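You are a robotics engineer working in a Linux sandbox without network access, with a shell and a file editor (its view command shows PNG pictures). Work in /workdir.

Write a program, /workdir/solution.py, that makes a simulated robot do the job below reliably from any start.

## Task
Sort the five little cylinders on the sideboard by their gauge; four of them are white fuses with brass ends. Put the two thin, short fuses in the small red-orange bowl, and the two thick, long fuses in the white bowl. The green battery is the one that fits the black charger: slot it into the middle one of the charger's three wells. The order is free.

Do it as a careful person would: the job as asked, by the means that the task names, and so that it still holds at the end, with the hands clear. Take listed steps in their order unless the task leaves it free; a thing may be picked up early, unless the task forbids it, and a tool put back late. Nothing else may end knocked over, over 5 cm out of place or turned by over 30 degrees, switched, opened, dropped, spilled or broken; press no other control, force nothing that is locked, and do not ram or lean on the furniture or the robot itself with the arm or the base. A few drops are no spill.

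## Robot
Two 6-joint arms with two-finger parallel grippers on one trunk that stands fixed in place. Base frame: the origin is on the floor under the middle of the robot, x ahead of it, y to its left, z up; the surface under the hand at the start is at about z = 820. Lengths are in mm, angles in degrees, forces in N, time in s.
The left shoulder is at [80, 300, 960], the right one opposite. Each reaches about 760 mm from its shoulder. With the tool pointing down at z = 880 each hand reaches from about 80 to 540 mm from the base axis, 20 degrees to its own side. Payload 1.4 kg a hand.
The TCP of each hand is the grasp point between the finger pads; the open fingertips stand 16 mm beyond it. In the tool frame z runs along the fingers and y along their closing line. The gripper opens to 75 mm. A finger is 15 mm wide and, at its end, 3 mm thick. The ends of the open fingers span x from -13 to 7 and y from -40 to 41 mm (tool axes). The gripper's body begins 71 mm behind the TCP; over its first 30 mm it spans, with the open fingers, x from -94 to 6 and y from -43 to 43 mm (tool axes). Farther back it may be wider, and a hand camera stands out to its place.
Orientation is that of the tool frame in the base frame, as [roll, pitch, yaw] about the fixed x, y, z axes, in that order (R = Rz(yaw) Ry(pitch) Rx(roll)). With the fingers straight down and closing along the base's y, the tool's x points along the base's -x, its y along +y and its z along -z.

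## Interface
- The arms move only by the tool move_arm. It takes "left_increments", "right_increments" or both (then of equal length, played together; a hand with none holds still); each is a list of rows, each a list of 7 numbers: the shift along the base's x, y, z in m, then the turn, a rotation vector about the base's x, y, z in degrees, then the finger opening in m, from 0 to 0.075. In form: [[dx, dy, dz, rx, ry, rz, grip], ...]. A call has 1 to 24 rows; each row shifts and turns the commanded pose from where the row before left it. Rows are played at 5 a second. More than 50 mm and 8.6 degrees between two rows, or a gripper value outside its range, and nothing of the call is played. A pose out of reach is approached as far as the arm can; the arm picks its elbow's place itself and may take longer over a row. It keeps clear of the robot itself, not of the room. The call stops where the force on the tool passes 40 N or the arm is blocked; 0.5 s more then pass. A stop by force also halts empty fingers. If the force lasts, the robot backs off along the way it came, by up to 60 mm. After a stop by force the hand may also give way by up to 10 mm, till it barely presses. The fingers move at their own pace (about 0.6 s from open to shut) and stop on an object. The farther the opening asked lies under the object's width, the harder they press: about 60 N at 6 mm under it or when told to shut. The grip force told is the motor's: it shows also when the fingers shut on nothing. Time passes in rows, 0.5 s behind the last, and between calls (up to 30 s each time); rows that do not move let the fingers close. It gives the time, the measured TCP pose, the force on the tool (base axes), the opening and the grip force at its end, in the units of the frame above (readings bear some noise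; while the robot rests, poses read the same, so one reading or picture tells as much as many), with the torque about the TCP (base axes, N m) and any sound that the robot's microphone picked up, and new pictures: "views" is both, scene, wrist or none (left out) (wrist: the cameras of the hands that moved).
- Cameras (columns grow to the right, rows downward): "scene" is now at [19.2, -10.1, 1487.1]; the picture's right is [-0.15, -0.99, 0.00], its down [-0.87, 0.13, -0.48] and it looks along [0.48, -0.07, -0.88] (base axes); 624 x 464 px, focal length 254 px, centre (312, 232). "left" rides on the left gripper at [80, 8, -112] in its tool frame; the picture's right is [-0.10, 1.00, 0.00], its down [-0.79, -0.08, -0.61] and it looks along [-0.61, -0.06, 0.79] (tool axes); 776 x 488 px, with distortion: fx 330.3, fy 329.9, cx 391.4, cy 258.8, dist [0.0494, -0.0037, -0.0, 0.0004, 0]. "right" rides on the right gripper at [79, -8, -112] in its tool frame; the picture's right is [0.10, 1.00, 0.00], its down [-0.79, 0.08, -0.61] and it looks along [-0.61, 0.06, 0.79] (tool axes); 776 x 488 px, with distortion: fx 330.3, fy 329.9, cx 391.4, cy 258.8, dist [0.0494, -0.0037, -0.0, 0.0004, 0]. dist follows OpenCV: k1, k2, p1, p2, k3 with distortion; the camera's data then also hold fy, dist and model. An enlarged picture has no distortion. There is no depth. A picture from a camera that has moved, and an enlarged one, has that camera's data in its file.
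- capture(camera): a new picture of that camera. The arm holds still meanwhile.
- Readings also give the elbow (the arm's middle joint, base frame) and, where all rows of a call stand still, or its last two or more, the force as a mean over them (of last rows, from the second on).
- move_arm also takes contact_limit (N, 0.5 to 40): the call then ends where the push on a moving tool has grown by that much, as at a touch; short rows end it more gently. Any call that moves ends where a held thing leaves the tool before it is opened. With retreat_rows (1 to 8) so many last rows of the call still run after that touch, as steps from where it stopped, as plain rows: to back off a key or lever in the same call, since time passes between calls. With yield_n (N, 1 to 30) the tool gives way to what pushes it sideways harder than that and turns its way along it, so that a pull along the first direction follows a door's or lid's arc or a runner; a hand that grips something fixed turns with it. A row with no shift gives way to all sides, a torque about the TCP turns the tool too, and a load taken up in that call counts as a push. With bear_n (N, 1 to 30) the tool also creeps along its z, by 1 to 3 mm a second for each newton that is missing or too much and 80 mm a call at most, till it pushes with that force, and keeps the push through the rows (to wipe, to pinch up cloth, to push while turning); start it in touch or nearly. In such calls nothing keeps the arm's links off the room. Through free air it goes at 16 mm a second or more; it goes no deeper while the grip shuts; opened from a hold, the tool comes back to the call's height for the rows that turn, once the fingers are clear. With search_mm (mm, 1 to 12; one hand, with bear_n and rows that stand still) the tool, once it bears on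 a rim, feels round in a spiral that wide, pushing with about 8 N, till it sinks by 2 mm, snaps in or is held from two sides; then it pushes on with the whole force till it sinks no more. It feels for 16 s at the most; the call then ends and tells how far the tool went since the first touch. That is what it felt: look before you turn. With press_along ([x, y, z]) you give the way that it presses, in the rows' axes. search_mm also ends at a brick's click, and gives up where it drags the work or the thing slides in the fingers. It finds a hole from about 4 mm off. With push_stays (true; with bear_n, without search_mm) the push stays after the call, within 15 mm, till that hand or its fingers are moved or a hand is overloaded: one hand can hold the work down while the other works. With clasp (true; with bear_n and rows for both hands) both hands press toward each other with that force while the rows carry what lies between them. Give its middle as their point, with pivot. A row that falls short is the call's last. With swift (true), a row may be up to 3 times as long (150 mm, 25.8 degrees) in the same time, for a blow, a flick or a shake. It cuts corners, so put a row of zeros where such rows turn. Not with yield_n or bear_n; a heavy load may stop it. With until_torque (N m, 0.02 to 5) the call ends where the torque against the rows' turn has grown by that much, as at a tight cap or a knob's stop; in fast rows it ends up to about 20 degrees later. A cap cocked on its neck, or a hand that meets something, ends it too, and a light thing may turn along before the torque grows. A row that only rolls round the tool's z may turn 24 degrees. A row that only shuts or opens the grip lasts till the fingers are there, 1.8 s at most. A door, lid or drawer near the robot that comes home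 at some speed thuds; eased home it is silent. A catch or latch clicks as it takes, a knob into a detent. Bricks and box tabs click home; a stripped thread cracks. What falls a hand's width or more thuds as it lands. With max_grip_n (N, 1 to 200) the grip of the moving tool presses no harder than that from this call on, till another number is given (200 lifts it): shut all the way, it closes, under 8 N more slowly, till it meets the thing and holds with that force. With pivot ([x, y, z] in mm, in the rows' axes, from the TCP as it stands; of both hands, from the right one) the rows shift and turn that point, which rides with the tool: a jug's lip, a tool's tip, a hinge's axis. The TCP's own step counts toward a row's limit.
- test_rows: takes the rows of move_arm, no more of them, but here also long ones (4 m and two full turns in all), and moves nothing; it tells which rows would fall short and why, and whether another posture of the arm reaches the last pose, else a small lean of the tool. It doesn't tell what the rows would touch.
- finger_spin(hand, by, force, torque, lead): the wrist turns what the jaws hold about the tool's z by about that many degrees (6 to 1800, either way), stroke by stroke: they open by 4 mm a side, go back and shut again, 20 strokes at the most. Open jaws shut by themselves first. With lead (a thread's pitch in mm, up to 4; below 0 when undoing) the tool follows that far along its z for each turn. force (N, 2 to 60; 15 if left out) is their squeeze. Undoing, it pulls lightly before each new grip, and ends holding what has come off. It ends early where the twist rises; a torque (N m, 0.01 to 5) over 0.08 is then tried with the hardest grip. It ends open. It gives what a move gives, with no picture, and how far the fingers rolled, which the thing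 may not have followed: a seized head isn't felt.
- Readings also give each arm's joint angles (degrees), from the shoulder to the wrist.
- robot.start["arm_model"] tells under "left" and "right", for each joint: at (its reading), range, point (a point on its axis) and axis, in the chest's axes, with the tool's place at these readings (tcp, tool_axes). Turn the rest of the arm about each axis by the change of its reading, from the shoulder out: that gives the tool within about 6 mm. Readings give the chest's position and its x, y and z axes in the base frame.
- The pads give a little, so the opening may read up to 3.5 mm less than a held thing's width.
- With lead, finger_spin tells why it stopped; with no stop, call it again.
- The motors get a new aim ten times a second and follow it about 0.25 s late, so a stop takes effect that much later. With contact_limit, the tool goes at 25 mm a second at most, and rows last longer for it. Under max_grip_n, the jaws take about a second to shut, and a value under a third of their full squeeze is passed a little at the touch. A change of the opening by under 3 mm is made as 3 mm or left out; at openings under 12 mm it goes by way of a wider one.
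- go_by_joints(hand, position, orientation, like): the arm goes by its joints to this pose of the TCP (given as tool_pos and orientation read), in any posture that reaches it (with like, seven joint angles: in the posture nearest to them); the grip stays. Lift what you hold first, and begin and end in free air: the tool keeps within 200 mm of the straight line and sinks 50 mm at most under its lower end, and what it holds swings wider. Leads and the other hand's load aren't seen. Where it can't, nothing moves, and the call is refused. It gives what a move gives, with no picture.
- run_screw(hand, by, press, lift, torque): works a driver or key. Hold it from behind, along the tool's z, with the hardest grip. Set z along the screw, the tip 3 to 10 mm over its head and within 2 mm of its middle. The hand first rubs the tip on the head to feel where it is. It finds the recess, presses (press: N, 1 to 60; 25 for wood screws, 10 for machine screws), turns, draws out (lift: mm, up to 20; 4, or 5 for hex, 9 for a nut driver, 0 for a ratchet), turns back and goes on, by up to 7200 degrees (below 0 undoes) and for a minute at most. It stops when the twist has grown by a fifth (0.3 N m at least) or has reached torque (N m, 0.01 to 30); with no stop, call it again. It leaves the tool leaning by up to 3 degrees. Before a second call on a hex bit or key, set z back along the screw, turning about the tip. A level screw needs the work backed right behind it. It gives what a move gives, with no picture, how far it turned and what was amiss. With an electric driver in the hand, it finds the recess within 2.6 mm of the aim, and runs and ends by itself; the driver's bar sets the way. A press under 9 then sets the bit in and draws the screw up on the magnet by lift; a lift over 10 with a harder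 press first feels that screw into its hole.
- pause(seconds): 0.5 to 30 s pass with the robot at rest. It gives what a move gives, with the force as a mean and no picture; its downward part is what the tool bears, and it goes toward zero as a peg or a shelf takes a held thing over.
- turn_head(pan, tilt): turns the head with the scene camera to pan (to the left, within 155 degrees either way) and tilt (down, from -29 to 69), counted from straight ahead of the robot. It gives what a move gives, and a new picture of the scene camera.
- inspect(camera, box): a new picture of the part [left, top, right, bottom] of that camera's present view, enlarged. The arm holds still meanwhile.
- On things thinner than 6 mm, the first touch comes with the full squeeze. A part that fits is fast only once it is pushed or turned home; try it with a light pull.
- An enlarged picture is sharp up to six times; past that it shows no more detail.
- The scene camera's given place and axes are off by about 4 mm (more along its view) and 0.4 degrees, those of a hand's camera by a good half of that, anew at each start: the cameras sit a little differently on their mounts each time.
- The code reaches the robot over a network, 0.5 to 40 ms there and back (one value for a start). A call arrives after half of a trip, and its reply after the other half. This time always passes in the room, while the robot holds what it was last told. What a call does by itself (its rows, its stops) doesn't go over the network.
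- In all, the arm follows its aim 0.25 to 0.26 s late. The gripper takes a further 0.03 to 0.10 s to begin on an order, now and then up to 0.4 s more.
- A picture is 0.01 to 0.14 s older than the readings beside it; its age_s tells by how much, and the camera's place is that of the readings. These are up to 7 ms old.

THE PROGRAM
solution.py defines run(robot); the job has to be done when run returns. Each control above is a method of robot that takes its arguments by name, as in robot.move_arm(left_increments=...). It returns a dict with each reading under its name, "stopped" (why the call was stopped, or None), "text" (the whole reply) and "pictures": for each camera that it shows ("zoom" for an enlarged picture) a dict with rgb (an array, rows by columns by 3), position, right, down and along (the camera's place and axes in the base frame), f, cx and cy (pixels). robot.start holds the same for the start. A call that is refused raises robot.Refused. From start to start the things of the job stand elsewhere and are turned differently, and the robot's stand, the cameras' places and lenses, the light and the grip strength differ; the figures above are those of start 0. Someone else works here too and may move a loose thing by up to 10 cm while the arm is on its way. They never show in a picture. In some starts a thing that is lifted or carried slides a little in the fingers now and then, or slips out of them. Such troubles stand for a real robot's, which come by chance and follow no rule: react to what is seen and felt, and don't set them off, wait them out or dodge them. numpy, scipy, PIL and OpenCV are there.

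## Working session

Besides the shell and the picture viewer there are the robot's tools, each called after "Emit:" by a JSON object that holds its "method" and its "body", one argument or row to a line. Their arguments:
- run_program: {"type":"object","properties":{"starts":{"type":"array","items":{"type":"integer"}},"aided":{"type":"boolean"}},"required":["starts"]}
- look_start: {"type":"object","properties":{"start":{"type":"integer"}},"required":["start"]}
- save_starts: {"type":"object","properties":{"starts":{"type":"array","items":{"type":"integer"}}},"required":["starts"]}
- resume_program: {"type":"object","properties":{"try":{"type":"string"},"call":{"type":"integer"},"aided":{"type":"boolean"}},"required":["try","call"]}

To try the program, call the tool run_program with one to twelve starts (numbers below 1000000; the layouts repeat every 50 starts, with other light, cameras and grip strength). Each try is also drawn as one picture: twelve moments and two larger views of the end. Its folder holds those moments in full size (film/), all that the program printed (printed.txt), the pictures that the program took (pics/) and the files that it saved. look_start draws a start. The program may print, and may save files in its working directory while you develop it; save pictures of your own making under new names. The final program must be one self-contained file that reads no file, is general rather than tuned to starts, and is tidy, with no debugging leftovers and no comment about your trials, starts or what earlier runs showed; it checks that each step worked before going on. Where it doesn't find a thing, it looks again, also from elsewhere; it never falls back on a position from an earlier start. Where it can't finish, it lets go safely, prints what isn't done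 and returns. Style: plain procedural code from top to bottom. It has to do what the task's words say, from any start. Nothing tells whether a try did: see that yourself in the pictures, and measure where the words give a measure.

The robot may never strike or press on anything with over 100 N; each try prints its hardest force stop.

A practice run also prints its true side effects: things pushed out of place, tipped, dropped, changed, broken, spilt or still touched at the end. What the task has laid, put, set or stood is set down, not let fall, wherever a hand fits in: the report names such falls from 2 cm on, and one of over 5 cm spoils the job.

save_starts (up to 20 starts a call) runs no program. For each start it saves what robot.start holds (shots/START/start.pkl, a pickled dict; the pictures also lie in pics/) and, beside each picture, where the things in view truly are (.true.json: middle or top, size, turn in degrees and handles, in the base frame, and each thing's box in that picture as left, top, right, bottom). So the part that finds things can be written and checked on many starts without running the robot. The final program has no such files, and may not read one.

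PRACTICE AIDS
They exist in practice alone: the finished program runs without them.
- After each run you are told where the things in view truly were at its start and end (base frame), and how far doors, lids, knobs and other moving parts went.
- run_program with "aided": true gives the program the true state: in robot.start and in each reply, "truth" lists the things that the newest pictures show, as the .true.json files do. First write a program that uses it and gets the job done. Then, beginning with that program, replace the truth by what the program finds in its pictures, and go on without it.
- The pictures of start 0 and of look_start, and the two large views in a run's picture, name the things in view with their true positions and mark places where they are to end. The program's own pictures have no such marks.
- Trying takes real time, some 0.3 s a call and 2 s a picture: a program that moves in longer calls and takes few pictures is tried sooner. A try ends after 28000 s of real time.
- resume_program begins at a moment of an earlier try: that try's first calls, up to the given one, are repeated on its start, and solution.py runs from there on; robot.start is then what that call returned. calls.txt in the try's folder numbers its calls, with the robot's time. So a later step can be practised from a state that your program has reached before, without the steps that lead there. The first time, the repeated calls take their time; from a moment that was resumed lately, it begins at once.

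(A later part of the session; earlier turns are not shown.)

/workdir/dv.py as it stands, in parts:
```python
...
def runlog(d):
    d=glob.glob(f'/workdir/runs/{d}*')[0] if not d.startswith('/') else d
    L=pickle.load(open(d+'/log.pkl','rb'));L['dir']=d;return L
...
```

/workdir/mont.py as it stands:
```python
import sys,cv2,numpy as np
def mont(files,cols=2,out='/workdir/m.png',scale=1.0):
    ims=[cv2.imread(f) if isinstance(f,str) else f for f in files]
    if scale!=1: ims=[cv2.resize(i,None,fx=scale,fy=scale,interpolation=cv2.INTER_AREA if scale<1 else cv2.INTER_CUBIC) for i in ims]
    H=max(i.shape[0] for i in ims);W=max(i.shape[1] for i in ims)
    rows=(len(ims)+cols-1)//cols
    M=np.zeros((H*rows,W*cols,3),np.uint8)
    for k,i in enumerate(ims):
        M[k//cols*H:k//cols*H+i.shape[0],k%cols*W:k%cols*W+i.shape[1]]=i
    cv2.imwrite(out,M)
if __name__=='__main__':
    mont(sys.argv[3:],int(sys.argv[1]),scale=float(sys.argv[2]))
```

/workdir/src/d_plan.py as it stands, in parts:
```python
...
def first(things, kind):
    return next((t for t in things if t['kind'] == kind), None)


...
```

```bash
cd /workdir && cat > z7.py <<'E'
from dv import *
for d in sys.argv[1:]:
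    L=runlog(d);out=open(L['dir']+'/out.txt').read().split('\n')
    S=[(m,x[0]) for m,t,x in L['notes'] if t=='survey']
    for (m,a),(n,b) in zip(S,S[1:]):
        for k in ('charger','white','red'):
            if first(a,k) and first(b,k) and np.linalg.norm(first(a,k)['c']-first(b,k)['c'])>2.5:
                ch=[l for l in out if ' choose' in l and m<=int(l.split()[0])<n]
                print(d,m,n,k,first(b,k)['c']-first(a,k)['c'],ch and ch[0][12:].split(' p=')[0]+ch[0].split('opening')[1][:32])
E
python3 z7.py 024_start153 024_start144 024_start157; grep -E "sight_battery|feed_in" runs/024_start1{53,44}/out.txt | cut -c1-190 | sed 's/runs.024_start//; s/out.txt//'; grep -B3 TROUBLE runs/024_start157/out.txt | cut -c1-150
```

```text
024_start153 8 135 charger [-5.5 -2.  -0. ] {hand=right thing=<battery [574.1 -192.3 845.0] [-0.00 -0.00 1.00] 0.92>=36.00 cost=2.54 pitch=60.00 hel
024_start144 8 137 charger [-7.2 -1.3 -0. ] {hand=right thing=<battery [617.3 -115.2 845.0] [0.00 -0.00 1.00] 0.97>=36.00 cost=2.54 pitch=60.00 hel
024_start144 199 232 white [-1.9  1.7  0. ] {hand=left thing=<thick [610.2 -45.5 830.2] [0.40 -0.92 0.00] 0.94>=42.50 cost=18.43 pitch=50.00 he
024_start144 275 307 white [-8.6  3.   0. ] {hand=left thing=<thick [610.7 52.1 830.2] [-0.50 0.86 -0.00] 0.91>=32.50 cost=19.21 pitch=30.00 he
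153/: 65  sight_battery <battery [693.6 -72.2 899.1] [-0.01 0.01 1.00] 0.96> foot [3.0 2.0 18.2] <battery [10.0 1.2 13.6] [-0.86 0.02 -0.52] 0.96> <battery [12.5 -0.00 1
153/: 72  sight_battery <battery [690.7 -73.1 891.3] [0.00 -0.01 1.00] 0.91> foot [-0.27 1.4 10.3] <battery [10.7 3.0 13.6] [-0.86 0.02 -0.51] 0.91> <battery [12.5 -0.00
153/: 88  feed_in 23.00 2.78 [2.6 0.48 -2.8] [0.13 -0.94 0.14] lead [-8.2 -4.9 -19.1] F [-1.2 0.40 1.1]
153/: 98  sight_battery <battery [697.4 -76.0 911.4] [-0.01 -0.01 1.00] 1.00> foot [6.7 -1.3 30.4] <battery [6.8 -0.58 18.3] [-0.85 0.01 -0.52] 1.00> <battery [12.5 -0.0
153/:104  sight_battery <battery [689.4 -74.5 886.9] [0.02 0.01 1.00] 0.92> foot [-2.0 -0.26 5.9] <battery [8.6 -0.52 19.0] [-0.86 0.01 -0.51] 0.92> <battery [12.5 -0.00
153/:125  feed_in 23.00 22.67 [0.50 -0.68 -22.7] [-0.03 0.10 -0.10] lead [0.89 0.05 -8.6] F [3.6 1.5 1.4]
144/: 62  sight_battery <battery [698.7 -33.2 900.2] [0.01 0.01 1.00] 0.99> foot [0.44 -2.9 19.2] <battery [14.3 -3.0 10.8] [-0.87 0.00 -0.50] 0.99> <battery [13.7 -0.00
144/: 69  sight_battery <battery [697.3 -30.0 883.8] [0.01 0.01 1.00] 0.79> foot [-0.91 0.31 2.8] <battery [14.8 -3.0 10.8] [-0.87 0.01 -0.49] 0.79> <battery [13.7 -0.00
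144/: 84  feed_in 23.00 2.19 [2.7 1.4 -2.2] [0.61 -1.3 0.01] lead [-6.3 -4.2 -19.0] F [12.4 5.2 2.7]
144/: 95  sight_battery <battery [705.5 -28.1 918.4] [-0.00 -0.00 1.00] 0.91> foot [7.6 2.6 37.4] <battery [10.1 -4.1 16.7] [-0.87 0.01 -0.49] 0.91> <battery [13.7 -0.00
144/:106  sight_battery <battery [699.3 -29.6 903.6] [-0.02 -0.01 1.00] 0.99> foot [1.9 1.2 22.7] <battery [10.7 -3.3 16.6] [-0.86 0.01 -0.50] 0.99> <battery [13.7 -0.00
144/:127  feed_in 23.00 25.84 [0.43 0.41 -25.8] [0.10 -0.09 0.09] lead [3.8 1.1 -3.3] F [-3.1 -1.4 2.3]
206  pick <thick [1.7 0.00 7.2] [0.81 0.00 -0.58] > 19.20
209 >find_in_hand <thick [1.7 0.00 7.2] [0.81 0.00 -0.58] >
209  find_in_hand <thick [1.7 0.00 7.2] [0.81 0.00 -0.58] >
209 !! TROUBLE in find_again the white bowl is not where it was
211 !! TROUBLE in find_again the white bowl is not where it was
```

```bash
cd /workdir && ls && cat mk.sh && wc -l src/*.py && cat src/a_head.py
```

```text
bw.py
bw2.py
bz.py
bz0.pkl
bz1.pkl
cal.pkl
cal2.pkl
ch.py
chk.py
devtail.py
dv.py
exp2.py
exp3.py
exp4.py
exp5.py
exp6.py
exp7.py
gd.py
hy.pkl
hy.py
hy2.py
hy3.py
hy4.py
ih.pkl
ih.py
kin.py
l0.txt
l1.txt
lay.py
m.png
m0.png
m1.png
m11.png
m2.png
m8.png
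mk.sh
mont.py
pics
pk.py
q.py
runs
sb.py
sb2.py
shots
solution.py
solution_020.py
sp.py
src
src_008
src_011
src_017
src_019
src_024
ss.pkl
st.py
start0
t1.py
t2.py
t3.py
t4.py
tab.py
tv.py
vis.py
wd.py
z1.py
z2.py
z3.py
z4.py
z5.py
z5_0.pkl
z5_1.pkl
z6.py
z7.py
#!/bin/bash
cd /workdir
if [ "$1" = final ]; then cat src/[a-f]_*.py > solution.py; else cat src/[a-f]_*.py devtail.py $1 > solution.py; fi
python3 -c "import ast;ast.parse(open('solution.py').read())" && wc -l solution.py
  135 src/a_head.py
  354 src/b_vision.py
  104 src/c_arm.py
  307 src/d_plan.py
  376 src/e_move.py
  330 src/f_job.py
 1606 total
"""Sort four fuses into two bowls and stand a battery in the middle well of a charger.

The head camera maps the sideboard. Each arm learns from its hand camera how its true pose
differs from its readings. Then one cylinder after the other is moved, with a fresh map before
each step. Lengths are in mm, angles in degrees.

A thing is a dict with its kind, its place c and its direction a:
  thin, thick, battery   c is the middle, a the axis (of the battery: toward its plus end)
  red, white (bowls)     c is the middle of the foot
  charger                c is the mouth of the middle well, a points from its front to its back
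"""
import cv2
import numpy as np
from scipy.ndimage import gaussian_filter1d, map_coordinates
from scipy.optimize import least_squares, minimize
from scipy.spatial.transform import Rotation

TABLE = 820.0
UP = np.array([0.0, 0.0, 1.0])
TUBES = {'thin': (7.0, 25.0), 'thick': (10.25, 38.0), 'battery': (7.0, 25.0)}  # radius, half length
CAPS = {'thin': 11.5, 'thick': 17.5}
SLEEVE = 22.0  # half the length of the battery's green stretch
BOWLS = {'red': (50.0, 43.0), 'white': (66.0, 65.0)}  # radius, height
KNEE = (0.81, 0.32)  # where a bowl's dish meets its wall, as parts of radius and height
GOAL = {'thin': 'red', 'thick': 'white', 'battery': 'charger'}
NAMES = {'thin': 'thin fuse', 'thick': 'thick fuse', 'battery': 'battery',
         'red': 'red bowl', 'white': 'white bowl', 'charger': 'charger'}
WANTED = {'thin': 2, 'thick': 2, 'battery': 1}
TASKS = {'thin': 'both thin fuses in the red bowl', 'thick': 'both thick fuses in the white bowl',
         'battery': "the battery in the charger's middle well"}
CHARGER_TOP = TABLE + 36
CHARGER_BOX = np.array([[-50.0, -55, -36], [30, 55, 0]])  # from the middle well's mouth
SWITCH_BOX = np.array([[-42.0, -26, 2], [-34, -14, 12]])
WELL_HALF, WELL_PITCH, WELL_DEPTH = 9.0, 30.0, 24.0
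WHITE = 8.1  # the tint 'light' of a well lit white

SIDE = {'left': -1, 'right': 1}
DOWN = np.diag([-1.0, 1.0, -1.0])
UPPER_ARM, FOREARM, FOREARM_OFFSET, WRIST = 264.0, 245.0, 60.0, 74.0
TOOL = np.array([44.07, 0.0, 166.25])
JOINT_LOW = np.array([-140.0, -34, 20, -86, 8, -116])
JOINT_HIGH = np.array([140.0, 110, 140, 86, 172, 116])
# An arm's errors: six joint offsets, the shift of its base, the shift and turn of its camera.
ERROR_SPREAD = np.array([2.5] * 6 + [9.0] * 3 + [1.3] * 3 + [0.2] * 3)
# A finger's side view in the tool's x and z.
FINGER = np.array([[7.0, -71], [7, 16], [1, 16], [-13, 0], [-50, -38], [-94, -62], [-94, -71]])
PALM = np.array([[-94.0, -43, -101], [6, 43, -71]])
CAMERA = np.array([80.0, 0, -112])
CAMERA_BOX = np.array([[76.0, -21, -138], [102, 21, -112]])
CARRY_HEIGHT = TABLE + 85
LAST_LOOK = 38.0  # how high above its grasp a hand looks at a cylinder for the last time
TOUCH = 20.0  # N; the joints' friction alone can read as less than this
LEASH = 18.0  # how far the command may lead the soft arm


# ---------------------------------------------------------------- geometry

def unit(v):
    v = np.asarray(v, float)
    return v / np.maximum(np.linalg.norm(v, axis=-1, keepdims=True), 1e-9)


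def spin(vector):
    """The rotation matrices of rotation vectors."""
    return Rotation.from_rotvec(np.array(vector, float), degrees=True).as_matrix()


def spin_of(R):
    return Rotation.from_matrix(R).as_rotvec(degrees=True)


def about(axis, angle):
    """The rotations about the base axis 0, 1 or 2."""
    return spin(np.multiply.outer(angle, np.eye(3)[axis]))


def heading(angle):
    angle = np.radians(angle)
    return np.stack([np.cos(angle), np.sin(angle), 0 * angle], -1)


def bearing(v):
    return np.degrees(np.arctan2(v[..., 1], v[..., 0]))


def grid(*values):
    return [g.ravel().astype(float) for g in np.meshgrid(*values, indexing='ij')]


def soften(r, scale):
    """Residuals in which outliers count for little."""
    return np.sign(r) * scale * np.sqrt(np.log1p((r / scale) ** 2))


def thing(kind, c, a=UP):
    return {'kind': kind, 'c': np.array(c, float), 'a': unit(a)}


def shoulder(hand):
    return np.array([60.0, -300.0 * SIDE[hand], 960.0])


def tool_frame(azimuth, tilt, roll=0.0):
    """Fingers down, tilted outward along the azimuth, rolled about themselves."""
    return about(2, azimuth) @ about(1, -tilt) @ DOWN @ about(2, roll)


def forward(hand, q):
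    s = SIDE[hand]
    R = about(2, s * q[0])
    p = shoulder(hand) + R @ [20, 0, 0]
    for angle, link in zip(q[1:4], ([0, 0, UPPER_ARM], [-FOREARM_OFFSET, 0, FOREARM], [0, 0, WRIST])):
        R = R @ about(1, angle)
        p = p + R @ link
    R = R @ about(1, -180) @ about(0, -s * (q[4] - 90)) @ about(2, -s * q[5]) @ DOWN
    return p + R @ TOOL, R


def inverse(hand, p, R):
    """The joint angles for one or many poses; out of reach the elbow comes out straight."""
    s = SIDE[hand]
    w = p - R @ TOOL - shoulder(hand)
    azimuth = bearing(w)
    M = about(2, -azimuth) @ R @ DOWN
    total = np.arctan2(M[..., 0, 2], M[..., 2, 2]) + np.pi
    r = np.hypot(w[..., 0], w[..., 1]) - 20 - WRIST * np.sin(total)
    z = w[..., 2] - WRIST * np.cos(total)
    fore = np.hypot(FOREARM, FOREARM_OFFSET)
    bend = np.arccos(np.clip((r * r + z * z - UPPER_ARM ** 2 - fore ** 2) / (2 * UPPER_ARM * fore), -1, 1))
    lift = np.arctan2(r, z) - np.arctan2(fore * np.sin(bend), UPPER_ARM + fore * np.cos(bend))
    elbow = bend + np.arctan2(FOREARM_OFFSET, FOREARM)
    swing = np.pi / 2 + s * np.arcsin(np.clip(M[..., 1, 2], -1, 1))
    roll = -s * np.arctan2(M[..., 1, 0], M[..., 1, 1])
    return np.degrees(np.stack([s * np.radians(azimuth), lift, elbow, total - lift - elbow, swing, roll], -1))
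```

```bash
cd /workdir && cat src/f_job.py
```

```text
# ---------------------------------------------------------------- the job

def viewpoint(arm, point, p, R):
    """A place above the things, at or behind p, from where the hand's camera has the point well in view."""
    p = aloft(arm, p, R)
    while (point - p) @ R[:, 0] > 80 - 0.22 * ((point - p) @ R[:, 2] + 112):
        back = p - 10 * unit(R[:, 2] * [1, 1, 0])
        if slack(arm, back, R) < 3 or np.linalg.norm(back - point) > 230:
            break
        p = back
    return p


def pick(arm, plan, things):
    """Take a cylinder, aiming by two views of the hand's camera."""
    t, p, R = plan['thing'], plan['p'], plan['R']
    name = NAMES[t['kind']]
    arm['opening'] = plan['opening']
    travel(arm, viewpoint(arm, t['c'], p, R), R)
    for close in (False, True):
        view = look(arm)
        seen = find_standing(view, t, 20, things) if standing(t) else find_again(view, t, 8 if close else 20)
        if close and not standing(t):  # the view tells little along its line of sight
            sight, shift = unit(seen['c'] - view['p']), seen['c'] - t['c']
            seen['c'] = t['c'] + (shift - sight * (shift @ sight)) * [1, 1, 0]
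        turn = about(2, 0.0 if standing(t) else bearing(seen['a']) - bearing(t['a']))
        p, R, t = seen['c'] + turn @ (p - t['c']), turn @ R, seen
        if not close:
            travel(arm, aloft(arm, p, R), R)
            if all(sink(arm, p, R, [LAST_LOOK]) > LAST_LOOK + 17 for _ in range(2)):
                raise Trouble(f'something is in the way above the {name}')
    centre_over(arm, p, R, 1.5)
    sink(arm, p, R, [22])
    centre_over(arm, p, R, 1.5)
    feel, leeway = (0.0, 6.5) if standing(t) else (3.5, 11.5)  # beside a lying one the fingertips feel for the table
    if touch_down(arm, p - feel * UP, R, 0.8) > leeway:
        raise Trouble(f'the fingers do not get down to the {name}')
    set_jaws(arm, 0)
    place, axes = arm['origin'] = pose_of(arm)
    arm['held'] = gripped(t, place if standing(t) else np.r_[place[:2], p[2] - 1], axes)
    check_hold(arm)
    width = width_of(arm)
    if width > 2 * TUBES[t['kind']][0] + 2:
        arm['held'] = None
        set_jaws(arm, plan['opening'])
        raise Trouble(f'what the fingers meet is too wide for the {name}')
    rise(arm)
    if width_of(arm) < width - 0.5:
        raise Trouble(f'the {name} is slipping toward the fingertips')


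def let_go(arm):
    held, arm['held'] = arm['held'], None
    set_jaws(arm, max(release_opening(held), width_of(arm) + 9))
    rise(arm)


def set_down(arm, p, R, leeway):
    """Lower what is held to its place and let go, provided it got that low."""
    travel(arm, aloft(arm, p, R), R)
    centre_over(arm, p, R, 2.5)
    sink(arm, p, R, [30])
    if touch_down(arm, p, R, 1.5) > leeway:
        raise Trouble(f"the {NAMES[arm['held']['kind']]} meets something on its way down")
    let_go(arm)


def hover_over_goal(arm, things):
    """Carry what is held above its goal, following the goal if that has been moved; gives the view and the map."""
    for _ in range(4):
        goal = first(things, GOAL[arm['held']['kind']])
        put = put_in_goal(arm, arm['held'], things)
        if put is None:
            raise Trouble(f"the {NAMES[goal['kind']]} is out of reach")
        travel(arm, aloft(arm, put['p'], put['R']), put['R'])
        view = look(arm)
        hide(view, surface_points(find_in_hand(arm, view)))
        if goal['kind'] not in BOWLS:
            return view, things
        try:
            seen = find_again(view, goal, 20)
        except Trouble:
            view = look_down(arm, goal['c'])
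            hide(view, surface_points(in_base(arm['held'], *pose_of(arm))))
            seen = find_again(view, goal, 120)
        shift = seen['c'] - goal['c']
        things = [dict(t, c=t['c'] + shift) if t is goal or t['kind'] in TUBES and within(t, goal) else t
                  for t in things]
        if np.linalg.norm(shift) < 20:
            return view, things
    raise Trouble(f"the {NAMES[goal['kind']]} is not seen in a steady place")


def bring_to_bowl(arm, things):
    """Lay the held fuse into its bowl; gives the bowl and, measured from it, what should now lie there."""
    view, things = hover_over_goal(arm, things)
    bowl = first(things, GOAL[arm['held']['kind']])
    inside = max([t for t in things if t['kind'] in TUBES and within(t, bowl)], tubes_in(view, bowl), key=len)
    put = put_in_goal(arm, arm['held'], [bowl] + inside + [t for t in things if not within(t, bowl)])
    if put is None:
        raise Trouble(f"there is no room in the {NAMES[bowl['kind']]}")
    set_down(arm, put['p'], put['R'], 15)
    return bowl, [dict(t, c=t['c'] - bowl['c']) for t in inside + [put['thing']] if GOAL[t['kind']] == bowl['kind']]


def bring_to_table(arm, spot, yaw, things):
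    put = put_on_table(arm, arm['held'], spot, yaw, things)
    if put:
        travel(arm, aloft(arm, put['p'], put['R']), put['R'])
        find_in_hand(arm, look(arm))
        put = put_on_table(arm, arm['held'], spot, yaw, things)
    if put is None:
        raise Trouble('the free place on the table is out of reach')
    set_down(arm, put['p'], put['R'], 8)


def sight_battery(arm, helper, charger, held, span):
    """Measure the battery against the wells from both hands; gives where it seems to sit in the tool's axes."""
    p, R = pose_of(arm)
    battery = in_base(held, p, R)
    views = []
    for one in (arm, helper):
        view = look_closely(one, look(one), charger['c'] + 18 * UP, 62)
        unmasked = view['whole'] if one is arm else view['clear'].copy()
        hide(view, surface_points(battery))
        start = np.r_[charger['c'] - search(view, charger, level_shifts(18, 1.5))['c'], 0, 0, 0]
        view, _ = aim_finely(view, [charger], charger['c'], np.repeat([4.0, 0.5], 3), (4, 2, 1), start)
        if likeness(view, charger)[0] < (0.2 if one is arm else 0.6):
            raise Trouble('the charger is not where it was')
        views.append(dict(view, clear=unmasked))
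    shifts = np.column_stack(grid(*(np.arange(-reach, reach + 0.1, 1.5) for reach in (span, span, span / 2))))
    battery['c'] += shifts[np.argmax(np.prod([likeness(view, battery, shifts) for view in views], 0))]
    battery = refine(views, battery, (4, 4, 4, 2, 6, 2), (3, 2, 1, 0.7), R)
    if min(likeness(view, battery)[0] for view in views) < 0.3:
        raise Trouble('the battery is not seen over the well')
    return in_tool(battery, p, R)


def over_well(held, charger, closing):
    """The pose that holds the battery upright with its foot in the middle well's mouth."""
    return tool_poses(held['c'], held['a'], charger['c'] + 25 * UP, UP, closing)


def feed_in(arm, p, R, depth):
    """Feed the battery from the pose p down into the well, keeping it centred; tells how deep it got."""
    for _ in range(30):
        offset = pose_of(arm)[0] - p
        if offset[2] < 1 - depth or pressing(arm):
            break
        astray = np.hypot(*offset[:2]) > 1.0 and -1 < offset[2] < 4
        step = 0.0 if astray else 3.0 if offset[2] > -4 else 7.0
        if not step_to(arm, p + max(offset[2] - step, -depth) * UP, R, contact_limit=TOUCH):
            break
    return p[2] - pose_of(arm)[0][2]


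def bring_to_charger(arm, helper, things):
    _, things = hover_over_goal(arm, things)
    charger = first(things, 'charger')
    R = pose_of(arm)[1]
    closing = unit(R[:, 1] * [1, 1, 0])
    outward = bearing(R[:, 2]) - 60 * SIDE[arm['hand']]
    R = tool_frame(outward, 28.0)
    helper['opening'] = 75.0
    travel(helper, lifted(helper, charger['c'] - 170 * heading(outward), R, 125), R)
    held = arm['held']
    for _ in range(3):
        for height, span in ((24, 15), (11, 6)):
            p, R = over_well(held, charger, closing)
            sink(arm, p, R, [height + 10, height])
            centre_over(arm, p, R, 1.0)
            held = sight_battery(arm, helper, charger, held, span)
        put = put_in_goal(arm, dict(arm['held'], a=held['a']), things)
        if put is None:
            raise Trouble('the battery has slid too far in the fingers')
        p, R = over_well(held, charger, closing)
        centre_over(arm, p, R, 0.7)
        if feed_in(arm, p, R, charger['c'][2] + 25 - put['thing']['c'][2]) > 11:
            let_go(arm)
            return
        rise(arm)
        find_in_hand(arm, look(arm))
    raise Trouble('the battery does not go into the well')


def choose(arms, loose, things, views):
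    """The handiest next step: straight to the goal, by way of a free spot, or so with twisted jaws."""
    def cost(plan):
        return plan['cost'] - 4 * (plan['thing']['kind'] == 'battery')

    loose = [t for t in loose if first(things, GOAL[t['kind']]) and not t.get('unclear')]
    plans = [plan for plan in (direct_plan(arms, t, things) for t in loose) if plan]
    for twists, fair in (((0,), 9), ((-45, -30, -15, 15, 30, 45), 25)):
        if min(map(cost, plans), default=np.inf) > fair:
            relays = (relay_plan(arms, t, things, free_spots(views, things, t), twists) for t in loose)
            plans += [plan for plan in relays if plan]
    return min(plans, key=cost, default=None)


def nearest(arms, point):
    """The arm for looking at a point, with the other one out of its way."""
    near, far = sorted(arms, key=lambda arm: np.linalg.norm(point - shoulder(arm['hand'])))
    park(far)
    return near


def check_bowl(arms, bowl, contents):
    """Look into a bowl and note the fuses that belong there; gives the other cylinders that seem to be in it."""
    view = look_down(nearest(arms, bowl['c']), bowl['c'])
    seen = find_again(view, bowl, 24)
    inside = [dict(t, c=t['c'] - seen['c']) for t in tubes_in(view, seen)]
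    own = [t for t in inside if GOAL[t['kind']] == bowl['kind']]
    if not 0 < len(own) < len(contents[bowl['kind']]):  # else one fuse hides the other
        contents[bowl['kind']] = own
    return [dict(t, c=t['c'] + bowl['c']) for t in inside if GOAL[t['kind']] != bowl['kind']]


def carry_out(arms, plan, things, contents):
    arm, helper = sorted(arms, key=lambda arm: arm['hand'] != plan['hand'])
    t = plan['thing']
    park(helper)
    pick(arm, plan, things)
    things = [u for u in things if u is not t]
    if plan['relay']:
        bring_to_table(arm, *plan['relay'], things)
    elif t['kind'] == 'battery':
        bring_to_charger(arm, helper, things)
    else:
        bowl, laid = bring_to_bowl(arm, things)
        contents[bowl['kind']] = laid
        check_bowl(arms, bowl, contents)


def with_contents(things, contents):
    return things + [dict(t, c=t['c'] + bowl['c']) for bowl in things if bowl['kind'] in BOWLS
                     for t in contents[bowl['kind']]]


def at_goal(t, things):
    goal = first(things, GOAL[t['kind']])
    return goal is not None and within(t, goal) and (t['kind'] != 'battery' or t.get('in_well', False))


def left_to_do(things):
    """The cylinders that are not at their goals, and the kinds that are not seen to be all at theirs."""
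    tubes = [t for t in things if t['kind'] in TUBES]
    loose = [t for t in tubes if not at_goal(t, things)]
    done = [t['kind'] for t in tubes if at_goal(t, things)]
    return loose, [kind for kind in WANTED if done.count(kind) < WANTED[kind] or first(loose, kind)]


def stuck(things):
    """Whether work is left while no cylinder is known together with its goal."""
    loose, short = left_to_do(things)
    return bool(short) and not any(first(things, GOAL[t['kind']]) for t in loose)


def take_stock(robot, head, arms, contents):
    """Map the table; for what is missing look more widely, then into the bowls, then from the hands."""
    things, views = survey(robot, head, False)
    if not all(first(things, goal) for goal in GOAL.values()) or stuck(with_contents(things, contents)):
        things, views = survey(robot, head, True)
    for arm in arms:
        if not arm['calibrated']:
            calibrate(arm, things)
            park(arm)
    strays = []
    for bowl in things:
        if bowl['kind'] in BOWLS and stuck(with_contents(things, contents)):
            strays += check_bowl(arms, bowl, contents)
    for y, x in zip(*grid((300, 100, -100, -300), (470, 640))):
        if stuck(with_contents(things, contents)):
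            point = np.array([x, y, TABLE])
            view = look_down(nearest(arms, point), point)
            found = outside_bowls(view, find_all(view), things)
            things = merge(things + [dict(t, score=t['score'] - 1) for t in found])
    things = with_contents(things, contents)
    if stuck(things):
        things += [t for t in strays if t['kind'] in left_to_do(things)[1]]
    battery = first(things, 'battery')
    mishandled = any(plan['thing']['kind'] == 'battery' for arm in arms for plan in arm['failed'])
    if battery and not battery.get('in_well') and (mishandled or not standing(battery)):
        battery.update(examine(nearest(arms, battery['c']), battery))
    return things, views


def clear_away(arms):
    """Put back whatever is still held and take both hands off the table."""
    for arm in sorted(arms, key=lambda arm: arm['held'] is not None):
        if arm['held']:
            set_down(arm, *arm['origin'], np.inf)
        park(arm)


def run(robot):
    arms = [{'robot': robot, 'hand': hand, 'reply': robot.start, 'command': reading(robot.start, hand)[:2],
             'error': np.zeros(15), 'calibrated': False, 'opening': 75.0, 'held': None, 'failed': []} for hand in SIDE]
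    head = view_of(robot.turn_head(pan=0, tilt=52)['pictures']['scene'])
    contents = {kind: [] for kind in BOWLS}
    short, setbacks, idle = list(WANTED), 0, 0
    for _ in range(30):
        plan = None
        try:
            clear_away(arms)
            things, views = take_stock(robot, head, arms, contents)
            loose, short = left_to_do(things)
            if not short or setbacks >= 12:
                break
            plan = choose(arms, loose, things, views)
            idle = 0 if plan else idle + 1
            if idle == 2:
                break
            if plan:
                carry_out(arms, plan, things, contents)
        except (Trouble, ValueError, robot.Refused) as trouble:
            print(f'Setback: {trouble}.')
            setbacks += 1
            for arm in arms:
                if plan and plan['hand'] == arm['hand']:
                    arm['failed'].append(plan)
    for _ in range(3):
        try:
            clear_away(arms)
            break
        except (Trouble, robot.Refused) as trouble:
            print(f'The hands are not clear yet: {trouble}.')
    for kind, task in TASKS.items():
        print(f"{'Not done' if kind in short else 'Done'}: {task}.")
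```

```bash
cd /workdir && cat src/e_move.py
```

```text
# ---------------------------------------------------------------- moving

class Trouble(Exception):
    """A step cannot go on as planned."""


def order(arm, rows, **options):
    """Play rows and keep track of the commanded pose; tells whether they ran to their end."""
    reply = arm['reply'] = arm['robot'].move_arm(**{arm['hand'] + '_increments': rows}, **options)
    if reply['stopped'] or 'out of reach' in reply['text']:
        arm['command'] = reading(reply, arm['hand'])[:2]
        return False
    for row in np.array(rows):
        arm['command'] = arm['command'][0] + 1000 * row[:3], spin(row[3:6]) @ arm['command'][1]
    return True


def pose_of(arm):
    return true_pose(arm['hand'], arm['error'], reading(arm['reply'], arm['hand']))


def width_of(arm):
    return arm['reply'][arm['hand'] + '_gripper_width']


def check_hold(arm):
    if arm['held'] and width_of(arm) < 2 * TUBES[arm['held']['kind']][0] - 5.5:
        name, arm['held'] = NAMES[arm['held']['kind']], None
        raise Trouble(f'the {name} is not in the fingers')


def play(arm, poses, pace=22.0, **options):
    """Lead the commanded pose through poses; tells whether it got to their end."""
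    rows = []
    p0, R0 = arm['command']
    for p, R in poses:
        turn = spin_of(R @ R0.T)
        count = int(max(np.linalg.norm(p - p0) / pace, np.linalg.norm(turn) / 6)) + 1
        rows += [[*((p - p0) / count / 1000).tolist(), *(turn / count).tolist(), arm['opening'] / 1000]] * count
        p0, R0 = p, R
    went = all(order(arm, rows[start:start + 24], **options) for start in range(0, len(rows), 24))
    check_hold(arm)
    return went


def set_jaws(arm, opening):
    arm['opening'] = float(opening)
    for _ in range(3):
        if order(arm, [[0.0] * 6 + [opening / 1000]] * 3):
            break


def as_read(arm, p, R):
    return forward(arm['hand'], joints_for(arm, p, R))


def step_to(arm, p, R, via=(), **options):
    """Move to a true pose, making up for how far the soft joints now trail their command."""
    (p0, R0), (p1, R1, _) = arm['command'], reading(arm['reply'], arm['hand'])
    lead, twist = p0 - p1, spin_of(R0 @ R1.T)
    lead *= min(1, LEASH / (np.linalg.norm(lead) + 1e-6))
    twist *= min(1, 4 / (np.linalg.norm(twist) + 1e-6))
    poses = [as_read(arm, point, R) for point in (*via, p)]
    return play(arm, [(point + lead, spin(twist) @ axes) for point, axes in poses], **options)


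def lowest(arm, R):
    """How far the gripper and what it holds reach under the TCP."""
    points = gripper_points(75)
    if arm['held']:
        points = np.vstack([points, surface_points(arm['held'])])
    return -(points @ R[2]).min()


def lifted(arm, p, R, height):
    """The point so much higher, drawn toward the shoulder as far as the arm's reach asks."""
    options = p + height * UP + np.outer(np.arange(0, 150, 3), unit((shoulder(arm['hand']) - p) * [1, 1, 0]))
    return options[np.argmax(slack(arm, options, R) > 2)]


def aloft(arm, p, R):
    return lifted(arm, p, R, max(CARRY_HEIGHT + lowest(arm, R) - p[2], 0))


def lag(arm):
    """How far the hand stays above its command."""
    return reading(arm['reply'], arm['hand'])[0][2] - arm['command'][0][2]


def rise(arm):
    """Go straight up until the hand is above everything on the table."""
    p, R = pose_of(arm)
    height = CARRY_HEIGHT + lowest(arm, R) - p[2]
    if height > 8:
        if lag(arm) > 0:  # cease to press first, so that nothing is dragged along
            play(arm, [(arm['command'][0] + (lag(arm) + 4) * UP, arm['command'][1])])
        way = [lifted(arm, p, R, h) for h in np.linspace(0, height + 6, int(height / 12) + 2)[1:]]
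        step_to(arm, way[-1], R, way[:-1], pace=14.0)


def travel(arm, p, R):
    """Go to a true pose above the things, joint by joint, without dipping on the way."""
    hand = arm['hand']
    for _ in range(3):
        rise(arm)
        start, end = inverse(hand, *arm['command']), joints_for(arm, p, R)
        count = int(max(np.linalg.norm(p - pose_of(arm)[0]) / 17, np.abs(end - start).max() / 4.5)) + 1
        poses = []
        for q in np.linspace(start, end, count + 1)[1:]:
            point, axes = forward(hand, q + arm['error'][:6])
            poses.append(as_read(arm, aloft(arm, point + arm['error'][6:9], axes), axes))
        if play(arm, poses):
            return
    raise Trouble(f'the {hand} arm does not get to its place')


def park(arm):
    """Take an empty hand out of the head camera's view."""
    p, R = np.array([230.0, -400.0 * SIDE[arm['hand']], 1000.0]), tool_frame(-20.0 * SIDE[arm['hand']], 10.0)
    if np.linalg.norm(pose_of(arm)[0] - p) > 40:
        rise(arm)
        arm['opening'] = 75.0
        travel(arm, p, R)
        arm['command'] = reading(arm['reply'], arm['hand'])[:2]


def sink(arm, p, R, heights):
    """Come down toward a pose in stages; tells how far above it the hand has come to rest."""
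    for height in heights:
        above = pose_of(arm)[0][2] - p[2]
        via = [lifted(arm, p, R, h) for h in np.arange(above - 15, height + 5, -15)]
        if not step_to(arm, lifted(arm, p, R, height), R, via, contact_limit=TOUCH):
            break
    return pose_of(arm)[0][2] - p[2]


def pressing(arm):
    """Whether the hand stays behind a command that leads it downward by more than friction explains."""
    return lag(arm) > LEASH - 1


def touch_down(arm, p, R, tolerance):
    """Come down the last stretch to a pose, or until something bears the hand; tells how far off it is."""
    sink(arm, p, R, [8])
    arrivals = stops = 0
    for _ in range(5):
        stops += bool(arm['reply']['stopped'])  # the joints' friction alone can cause one
        if pressing(arm) or max(arrivals, stops) >= 2:
            break
        if sink(arm, p, R, [0]) < tolerance:
            arrivals += 2 if np.linalg.norm((pose_of(arm)[0] - p)[:2]) < 2 else 1
    offset = pose_of(arm)[0] - p
    return max(offset[2], 0.6 * np.hypot(*offset[:2]))


def centre_over(arm, p, R, tolerance):
    """Correct the hand sideways, at its present height, until it stands as nearly over p as it reaches."""
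    for _ in range(5):
        now = pose_of(arm)[0]
        target = lifted(arm, p, R, now[2] - p[2])
        if np.linalg.norm((now - p)[:2]) < np.linalg.norm((target - p)[:2]) + tolerance:
            break
        step_to(arm, target, R)


# ---------------------------------------------------------------- looking

def look(arm):
    order(arm, [[0.0] * 6 + [arm['opening'] / 1000]] * 2, views='wrist')
    check_hold(arm)
    return hand_view(arm['reply']['pictures'][arm['hand']], arm['reply'], arm['hand'], arm['error'])


def box_around(view, point, half_width):
    height, width = view['rgb'].shape[:2]
    half = max(half_width * view['f'] / ((point - view['p']) @ view['R'][:, 2]), width / 12)
    half = np.minimum([half, half * height / width], [width / 2, height / 2])
    middle = np.clip(project(view, point), half, [width, height] - half)
    return [int(x) for x in (*(middle - half), *(middle + half))]


def look_closely(arm, view, point, half_width):
    """An enlarged part of a hand's view."""
    reply = arm['robot'].inspect(camera=arm['hand'], box=box_around(view, point, half_width))
    return hand_view(reply['pictures']['zoom'], arm['reply'], arm['hand'], arm['error'])


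def find_all(view):
    return find_fuses(view) + find_battery(view) + find_bowls(view) + find_charger(view)


def merge(found, count=9):
    things = []
    for t in sorted(found, key=lambda t: -t['score']):
        twin = any(overlap(t, u, count) or t['kind'] == u['kind'] == 'battery' for u in things)
        if not twin:
            things.append(t)
    return things


def outside_bowls(view, found, things):
    """Those of the found things that are not cylinders seen through the mouth of a bowl."""
    def through_mouth(t, bowl):
        radius, height = BOWLS[bowl['kind']]
        crossing = on_plane(view, project(view, t['c']), TABLE + height)
        return np.linalg.norm((crossing - bowl['c'])[:2]) < radius

    bowls = [t for t in things if t['kind'] in BOWLS]
    return [t for t in found if t['kind'] not in TUBES or not any(through_mouth(t, bowl) for bowl in bowls)]


def on_charger(view, t, charger):
    """A lying cylinder that is seen against the charger's top lies on it, not on the table."""
    if t['kind'] not in TUBES or standing(t):
        return t
    c = on_plane(view, project(view, t['c']), CHARGER_TOP + TUBES[t['kind']][0])
    return dict(t, c=c) if distance(c - 12 * UP, charger) < 0 else t


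def survey(robot, head, wide):
    """Map the table from enlarged parts of the head camera's view; gives the things and the views."""
    parts = [(530, y, 255) for y in (290, -15, -320)]
    if wide:
        parts += [(x, y, 200) for x in (440, 700) for y in (420, 140, -140, -420)]
    views = [view_of(robot.inspect(camera='scene', box=box_around(head, np.array([x, y, TABLE]), half))
                     ['pictures']['zoom']) for x, y, half in parts]
    found = [t for view in views for t in find_all(view)]
    found = outside_bowls(head, found, merge(found))
    charger = first(merge(found), 'charger')
    if charger:
        found = [on_charger(head, t, charger) for t in found]
        wells = [dict(thing('battery', charger['c'] + UP + y * np.cross(UP, charger['a'])), in_well=True)
                 for y in (0, -WELL_PITCH, WELL_PITCH)]
        wells = [search(view, t, level_shifts(3, 1)) for t in wells for view in views]
        found += [dict(t, score=t['score'] + 1) for t in wells if t['score'] > 0.6]
    return merge(found), views


def free_spots(views, things, leaving):
    """Bare places on the table between the arms, the handiest first."""
    x, y = np.meshgrid(np.arange(280.0, 720, 2), np.arange(-260.0, 260, 2), indexing='ij')
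    P = np.stack([x, y, 0 * x + TABLE], -1)
    view = views[1]
    shade = np.log(cv2.GaussianBlur(view['rgb'].astype(np.float32), (0, 0), 1.2) + 20)
    shade = np.stack([sample(shade[..., k], project(view, P)) for k in range(3)], -1)
    busy = (np.hypot(*np.gradient(shade, axis=(0, 1))).max(-1) > 0.06) | ~visible(view, P)
    busy &= distance(P + 7 * UP, leaving) > (28 if standing(leaving) else 14)
    _, labels = cv2.connectedComponents(1 - cv2.dilate(busy.astype(np.uint8), np.ones((3, 3), np.uint8)))
    around = labels[(np.abs(np.min([distance(P, t) for t in things], 0) - 25) < 10) & (labels > 0)]
    bare = np.pad(labels == np.argmax(np.bincount(around, minlength=2)), 1)
    room = 2 * cv2.distanceTransform(bare.astype(np.uint8), cv2.DIST_L2, 5)[1:-1, 1:-1]
    for t in things:
        if t is not leaving:
            room = np.minimum(room, distance(P + 7 * UP, t) - 5)
    reach = np.maximum(*(np.linalg.norm((P - shoulder(hand))[..., :2], axis=-1) for hand in SIDE))
    merit = np.where(room > 30, np.minimum(room, 58) - 0.2 * np.maximum(reach, 460), -np.inf)
    spots = []
    while np.isfinite(merit.max()) and len(spots) < 6:
        spots.append(P.reshape(-1, 3)[np.argmax(merit)])
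        merit[np.linalg.norm(P - spots[-1], axis=-1) < 35] = -np.inf
    return spots


def calibrate(arm, things):
    """Learn the arm's errors from views of the mapped things in varied postures."""
    hand = arm['hand']
    middle = np.mean([t['c'] for t in things if t['kind'] not in BOWLS] or [[550, 0, TABLE]], 0)
    outward = bearing(middle - shoulder(hand))
    span = np.linalg.norm((middle - shoulder(hand))[:2])
    sightings = []
    for short, swing, tilt, roll in ((70, 0, 12, 0), (40, 0, 12, 75), (80, 30, 25, 0), (110, 0, 45, 0),
                                     (80, -30, 25, 0), (40, 0, 12, -75), (-10, 0, 32, 0),
                                     (120, 0, 10, 40), (120, 0, 10, -40), (160, 0, 25, 0)):
        if len(sightings) < 7:
            p = shoulder(hand) + max(span - short, 340) * heading(outward)
            R = tool_frame(outward + swing, tilt, roll)
            travel(arm, lifted(arm, p, R, 0), R)
            seen = sighting(look(arm), things)
            if seen:
                sightings.append(seen)
                arm['error'], _ = fit_error(hand, arm['error'], sightings)
    if len(sightings) < 4:
        raise Trouble(f'the {hand} camera does not see the mapped things')
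    misfits = fit_error(hand, arm['error'], sightings)[1]
    sightings = [seen for seen, m in zip(sightings, misfits) if m < max(1.3, np.median(misfits) * 1.5)]
    arm['error'], _ = fit_error(hand, arm['error'], sightings)
    arm['calibrated'] = True


def find_again(view, t, span):
    """A mapped thing as a hand's camera sees it close by, within span of where it was."""
    turns = (0,) if t['kind'] in BOWLS else range(-12, 13, 4)
    guess = search(view, t, level_shifts(span, min(span / 8, 3)), turns)
    fitted = refine([view], guess, (5, 5, 1.5, 0.1, 0.1, 5))
    seen = fitted if fitted['score'] > guess['score'] - 0.15 else guess
    if seen['score'] < (0.45 if t['kind'] in BOWLS else 0.35):
        raise Trouble(f"the {NAMES[t['kind']]} is not where it was")
    return seen


def find_standing(view, battery, span, things):
    """The standing battery from its side, where only its size in the picture tells how far away it is."""
    sight = view['R'][:, 2]
    for t in things:
        if t['kind'] in CAPS and view['p'] @ sight < t['c'] @ sight < battery['c'] @ sight:
            hide(view, surface_points(t))
    steps = np.arange(-90, 91, 2.5)
    shifts = np.column_stack(grid(steps, steps, np.arange(-6, 6.1, 1.5)))
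    merit = likeness(view, battery, shifts) - 0.005 * np.minimum(np.linalg.norm(shifts, axis=1), 15)
    guess = refine([view], dict(battery, c=battery['c'] + shifts[np.argmax(merit)]), (6, 6, 5, 0.1, 0.1, 0.1))
    if guess['score'] < 0.6 or np.linalg.norm(guess['c'] - battery['c']) > span:
        raise Trouble('the battery is not where it was')
    return guess


def find_in_hand(arm, view):
    """Where the held cylinder is; if it has clearly slid in the fingers, that is noted."""
    p, R = pose_of(arm)
    view = dict(view, clear=view['whole'])
    held = in_base(arm['held'], p, R)
    shifts, across = np.outer(np.arange(-16, 16.1, 1), held['a']), np.cross(held['a'], R[:, 1])
    guesses = [search(view, dict(held, a=spin(angle * R[:, 1]) @ held['a']), shifts + aside * across)
               for angle in (0, -8, 8, -16, 16) for aside in (0, -3, 3)]
    guess = max(guesses, key=lambda t: t['score'] - 0.2 * np.linalg.norm(t['a'] - held['a']))
    guess, unmoved = (refine([view], t, (2, 1, 2, 1, 3, 1), axes=R) for t in (guess, held))
    if guess['score'] < unmoved['score'] + 0.1 * (held['kind'] in CAPS):  # a held fuse is seen foreshortened
        guess = unmoved
    end_on = np.linalg.norm(np.cross(view['p'] - guess['c'], guess['a'])) < 2.5 * TUBES[held['kind']][0]
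    if end_on or guess['score'] < 0.45:
        return held
    if np.linalg.norm(guess['c'] - held['c']) > 8 or np.linalg.norm(guess['a'] - held['a']) > 0.1:
        arm['held'] = in_tool(guess, p, R)
    return guess


def tubes_in(view, bowl):
    """The cylinders that a hand's view shows in a bowl; where caps pair up in two ways, its own kind counts."""
    radius, height = BOWLS[bowl['kind']]
    mouth = np.zeros_like(view['clear'])
    rim = project(view, bowl['c'] + height * UP + radius * heading(np.arange(0.0, 360, 10)))
    cv2.fillConvexPoly(mouth, cv2.convexHull(np.clip(rim, -5000, 5000).astype(np.int32)), 1)
    view = dict(view, clear=view['clear'] & mouth)
    found = find_fuses_in(view, bowl) + find_battery(view, TABLE + 8)
    found = [dict(t, score=t['score'] + 0.5 * (GOAL[t['kind']] == bowl['kind'])) for t in found]
    return [t for t in merge(found, 2) if within(t, bowl)]


def look_down(arm, point, swing=0):
    """Look at a point on the table from as steeply above as the arm's reach allows."""
    outward = bearing(point - shoulder(arm['hand'])) + swing
    for tilt in range(-10, 41, 5):
        R = tool_frame(outward, tilt)
        p = point + 240 * (UP - np.tan(np.radians(tilt + 22)) * heading(outward)) - R @ CAMERA
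        if slack(arm, p, R) > 4:
            break
    arm['opening'] = 0.0 if arm['held'] else 75.0
    travel(arm, lifted(arm, p, R, 0), R)
    return look(arm)


def examine(arm, battery):
    """Tell from above whether the battery stands or lies, and find the plus end of a lying one."""
    floor = battery['c'][2] - (25 if standing(battery) else 7)
    for swing in (0, 35, -35):
        view = look_closely(arm, look_down(arm, battery['c'], swing), battery['c'], 60)
        seen = max(find_battery(view, floor), key=lambda t: t['score'], default=None)
        if seen and seen['score'] > 0.7 and not standing(seen):
            fitted = refine([view], seen, (5, 5, 5, 4, 4, 4))
            way = max((1, -1), key=lambda way: nub_contrast(view, fitted['c'], way * fitted['a']))
            return dict(seen, a=way * seen['a'])
        if standing(battery):
            return battery
        if seen and seen['score'] > 0.7:
            return seen
    return dict(battery, unclear=True)
```

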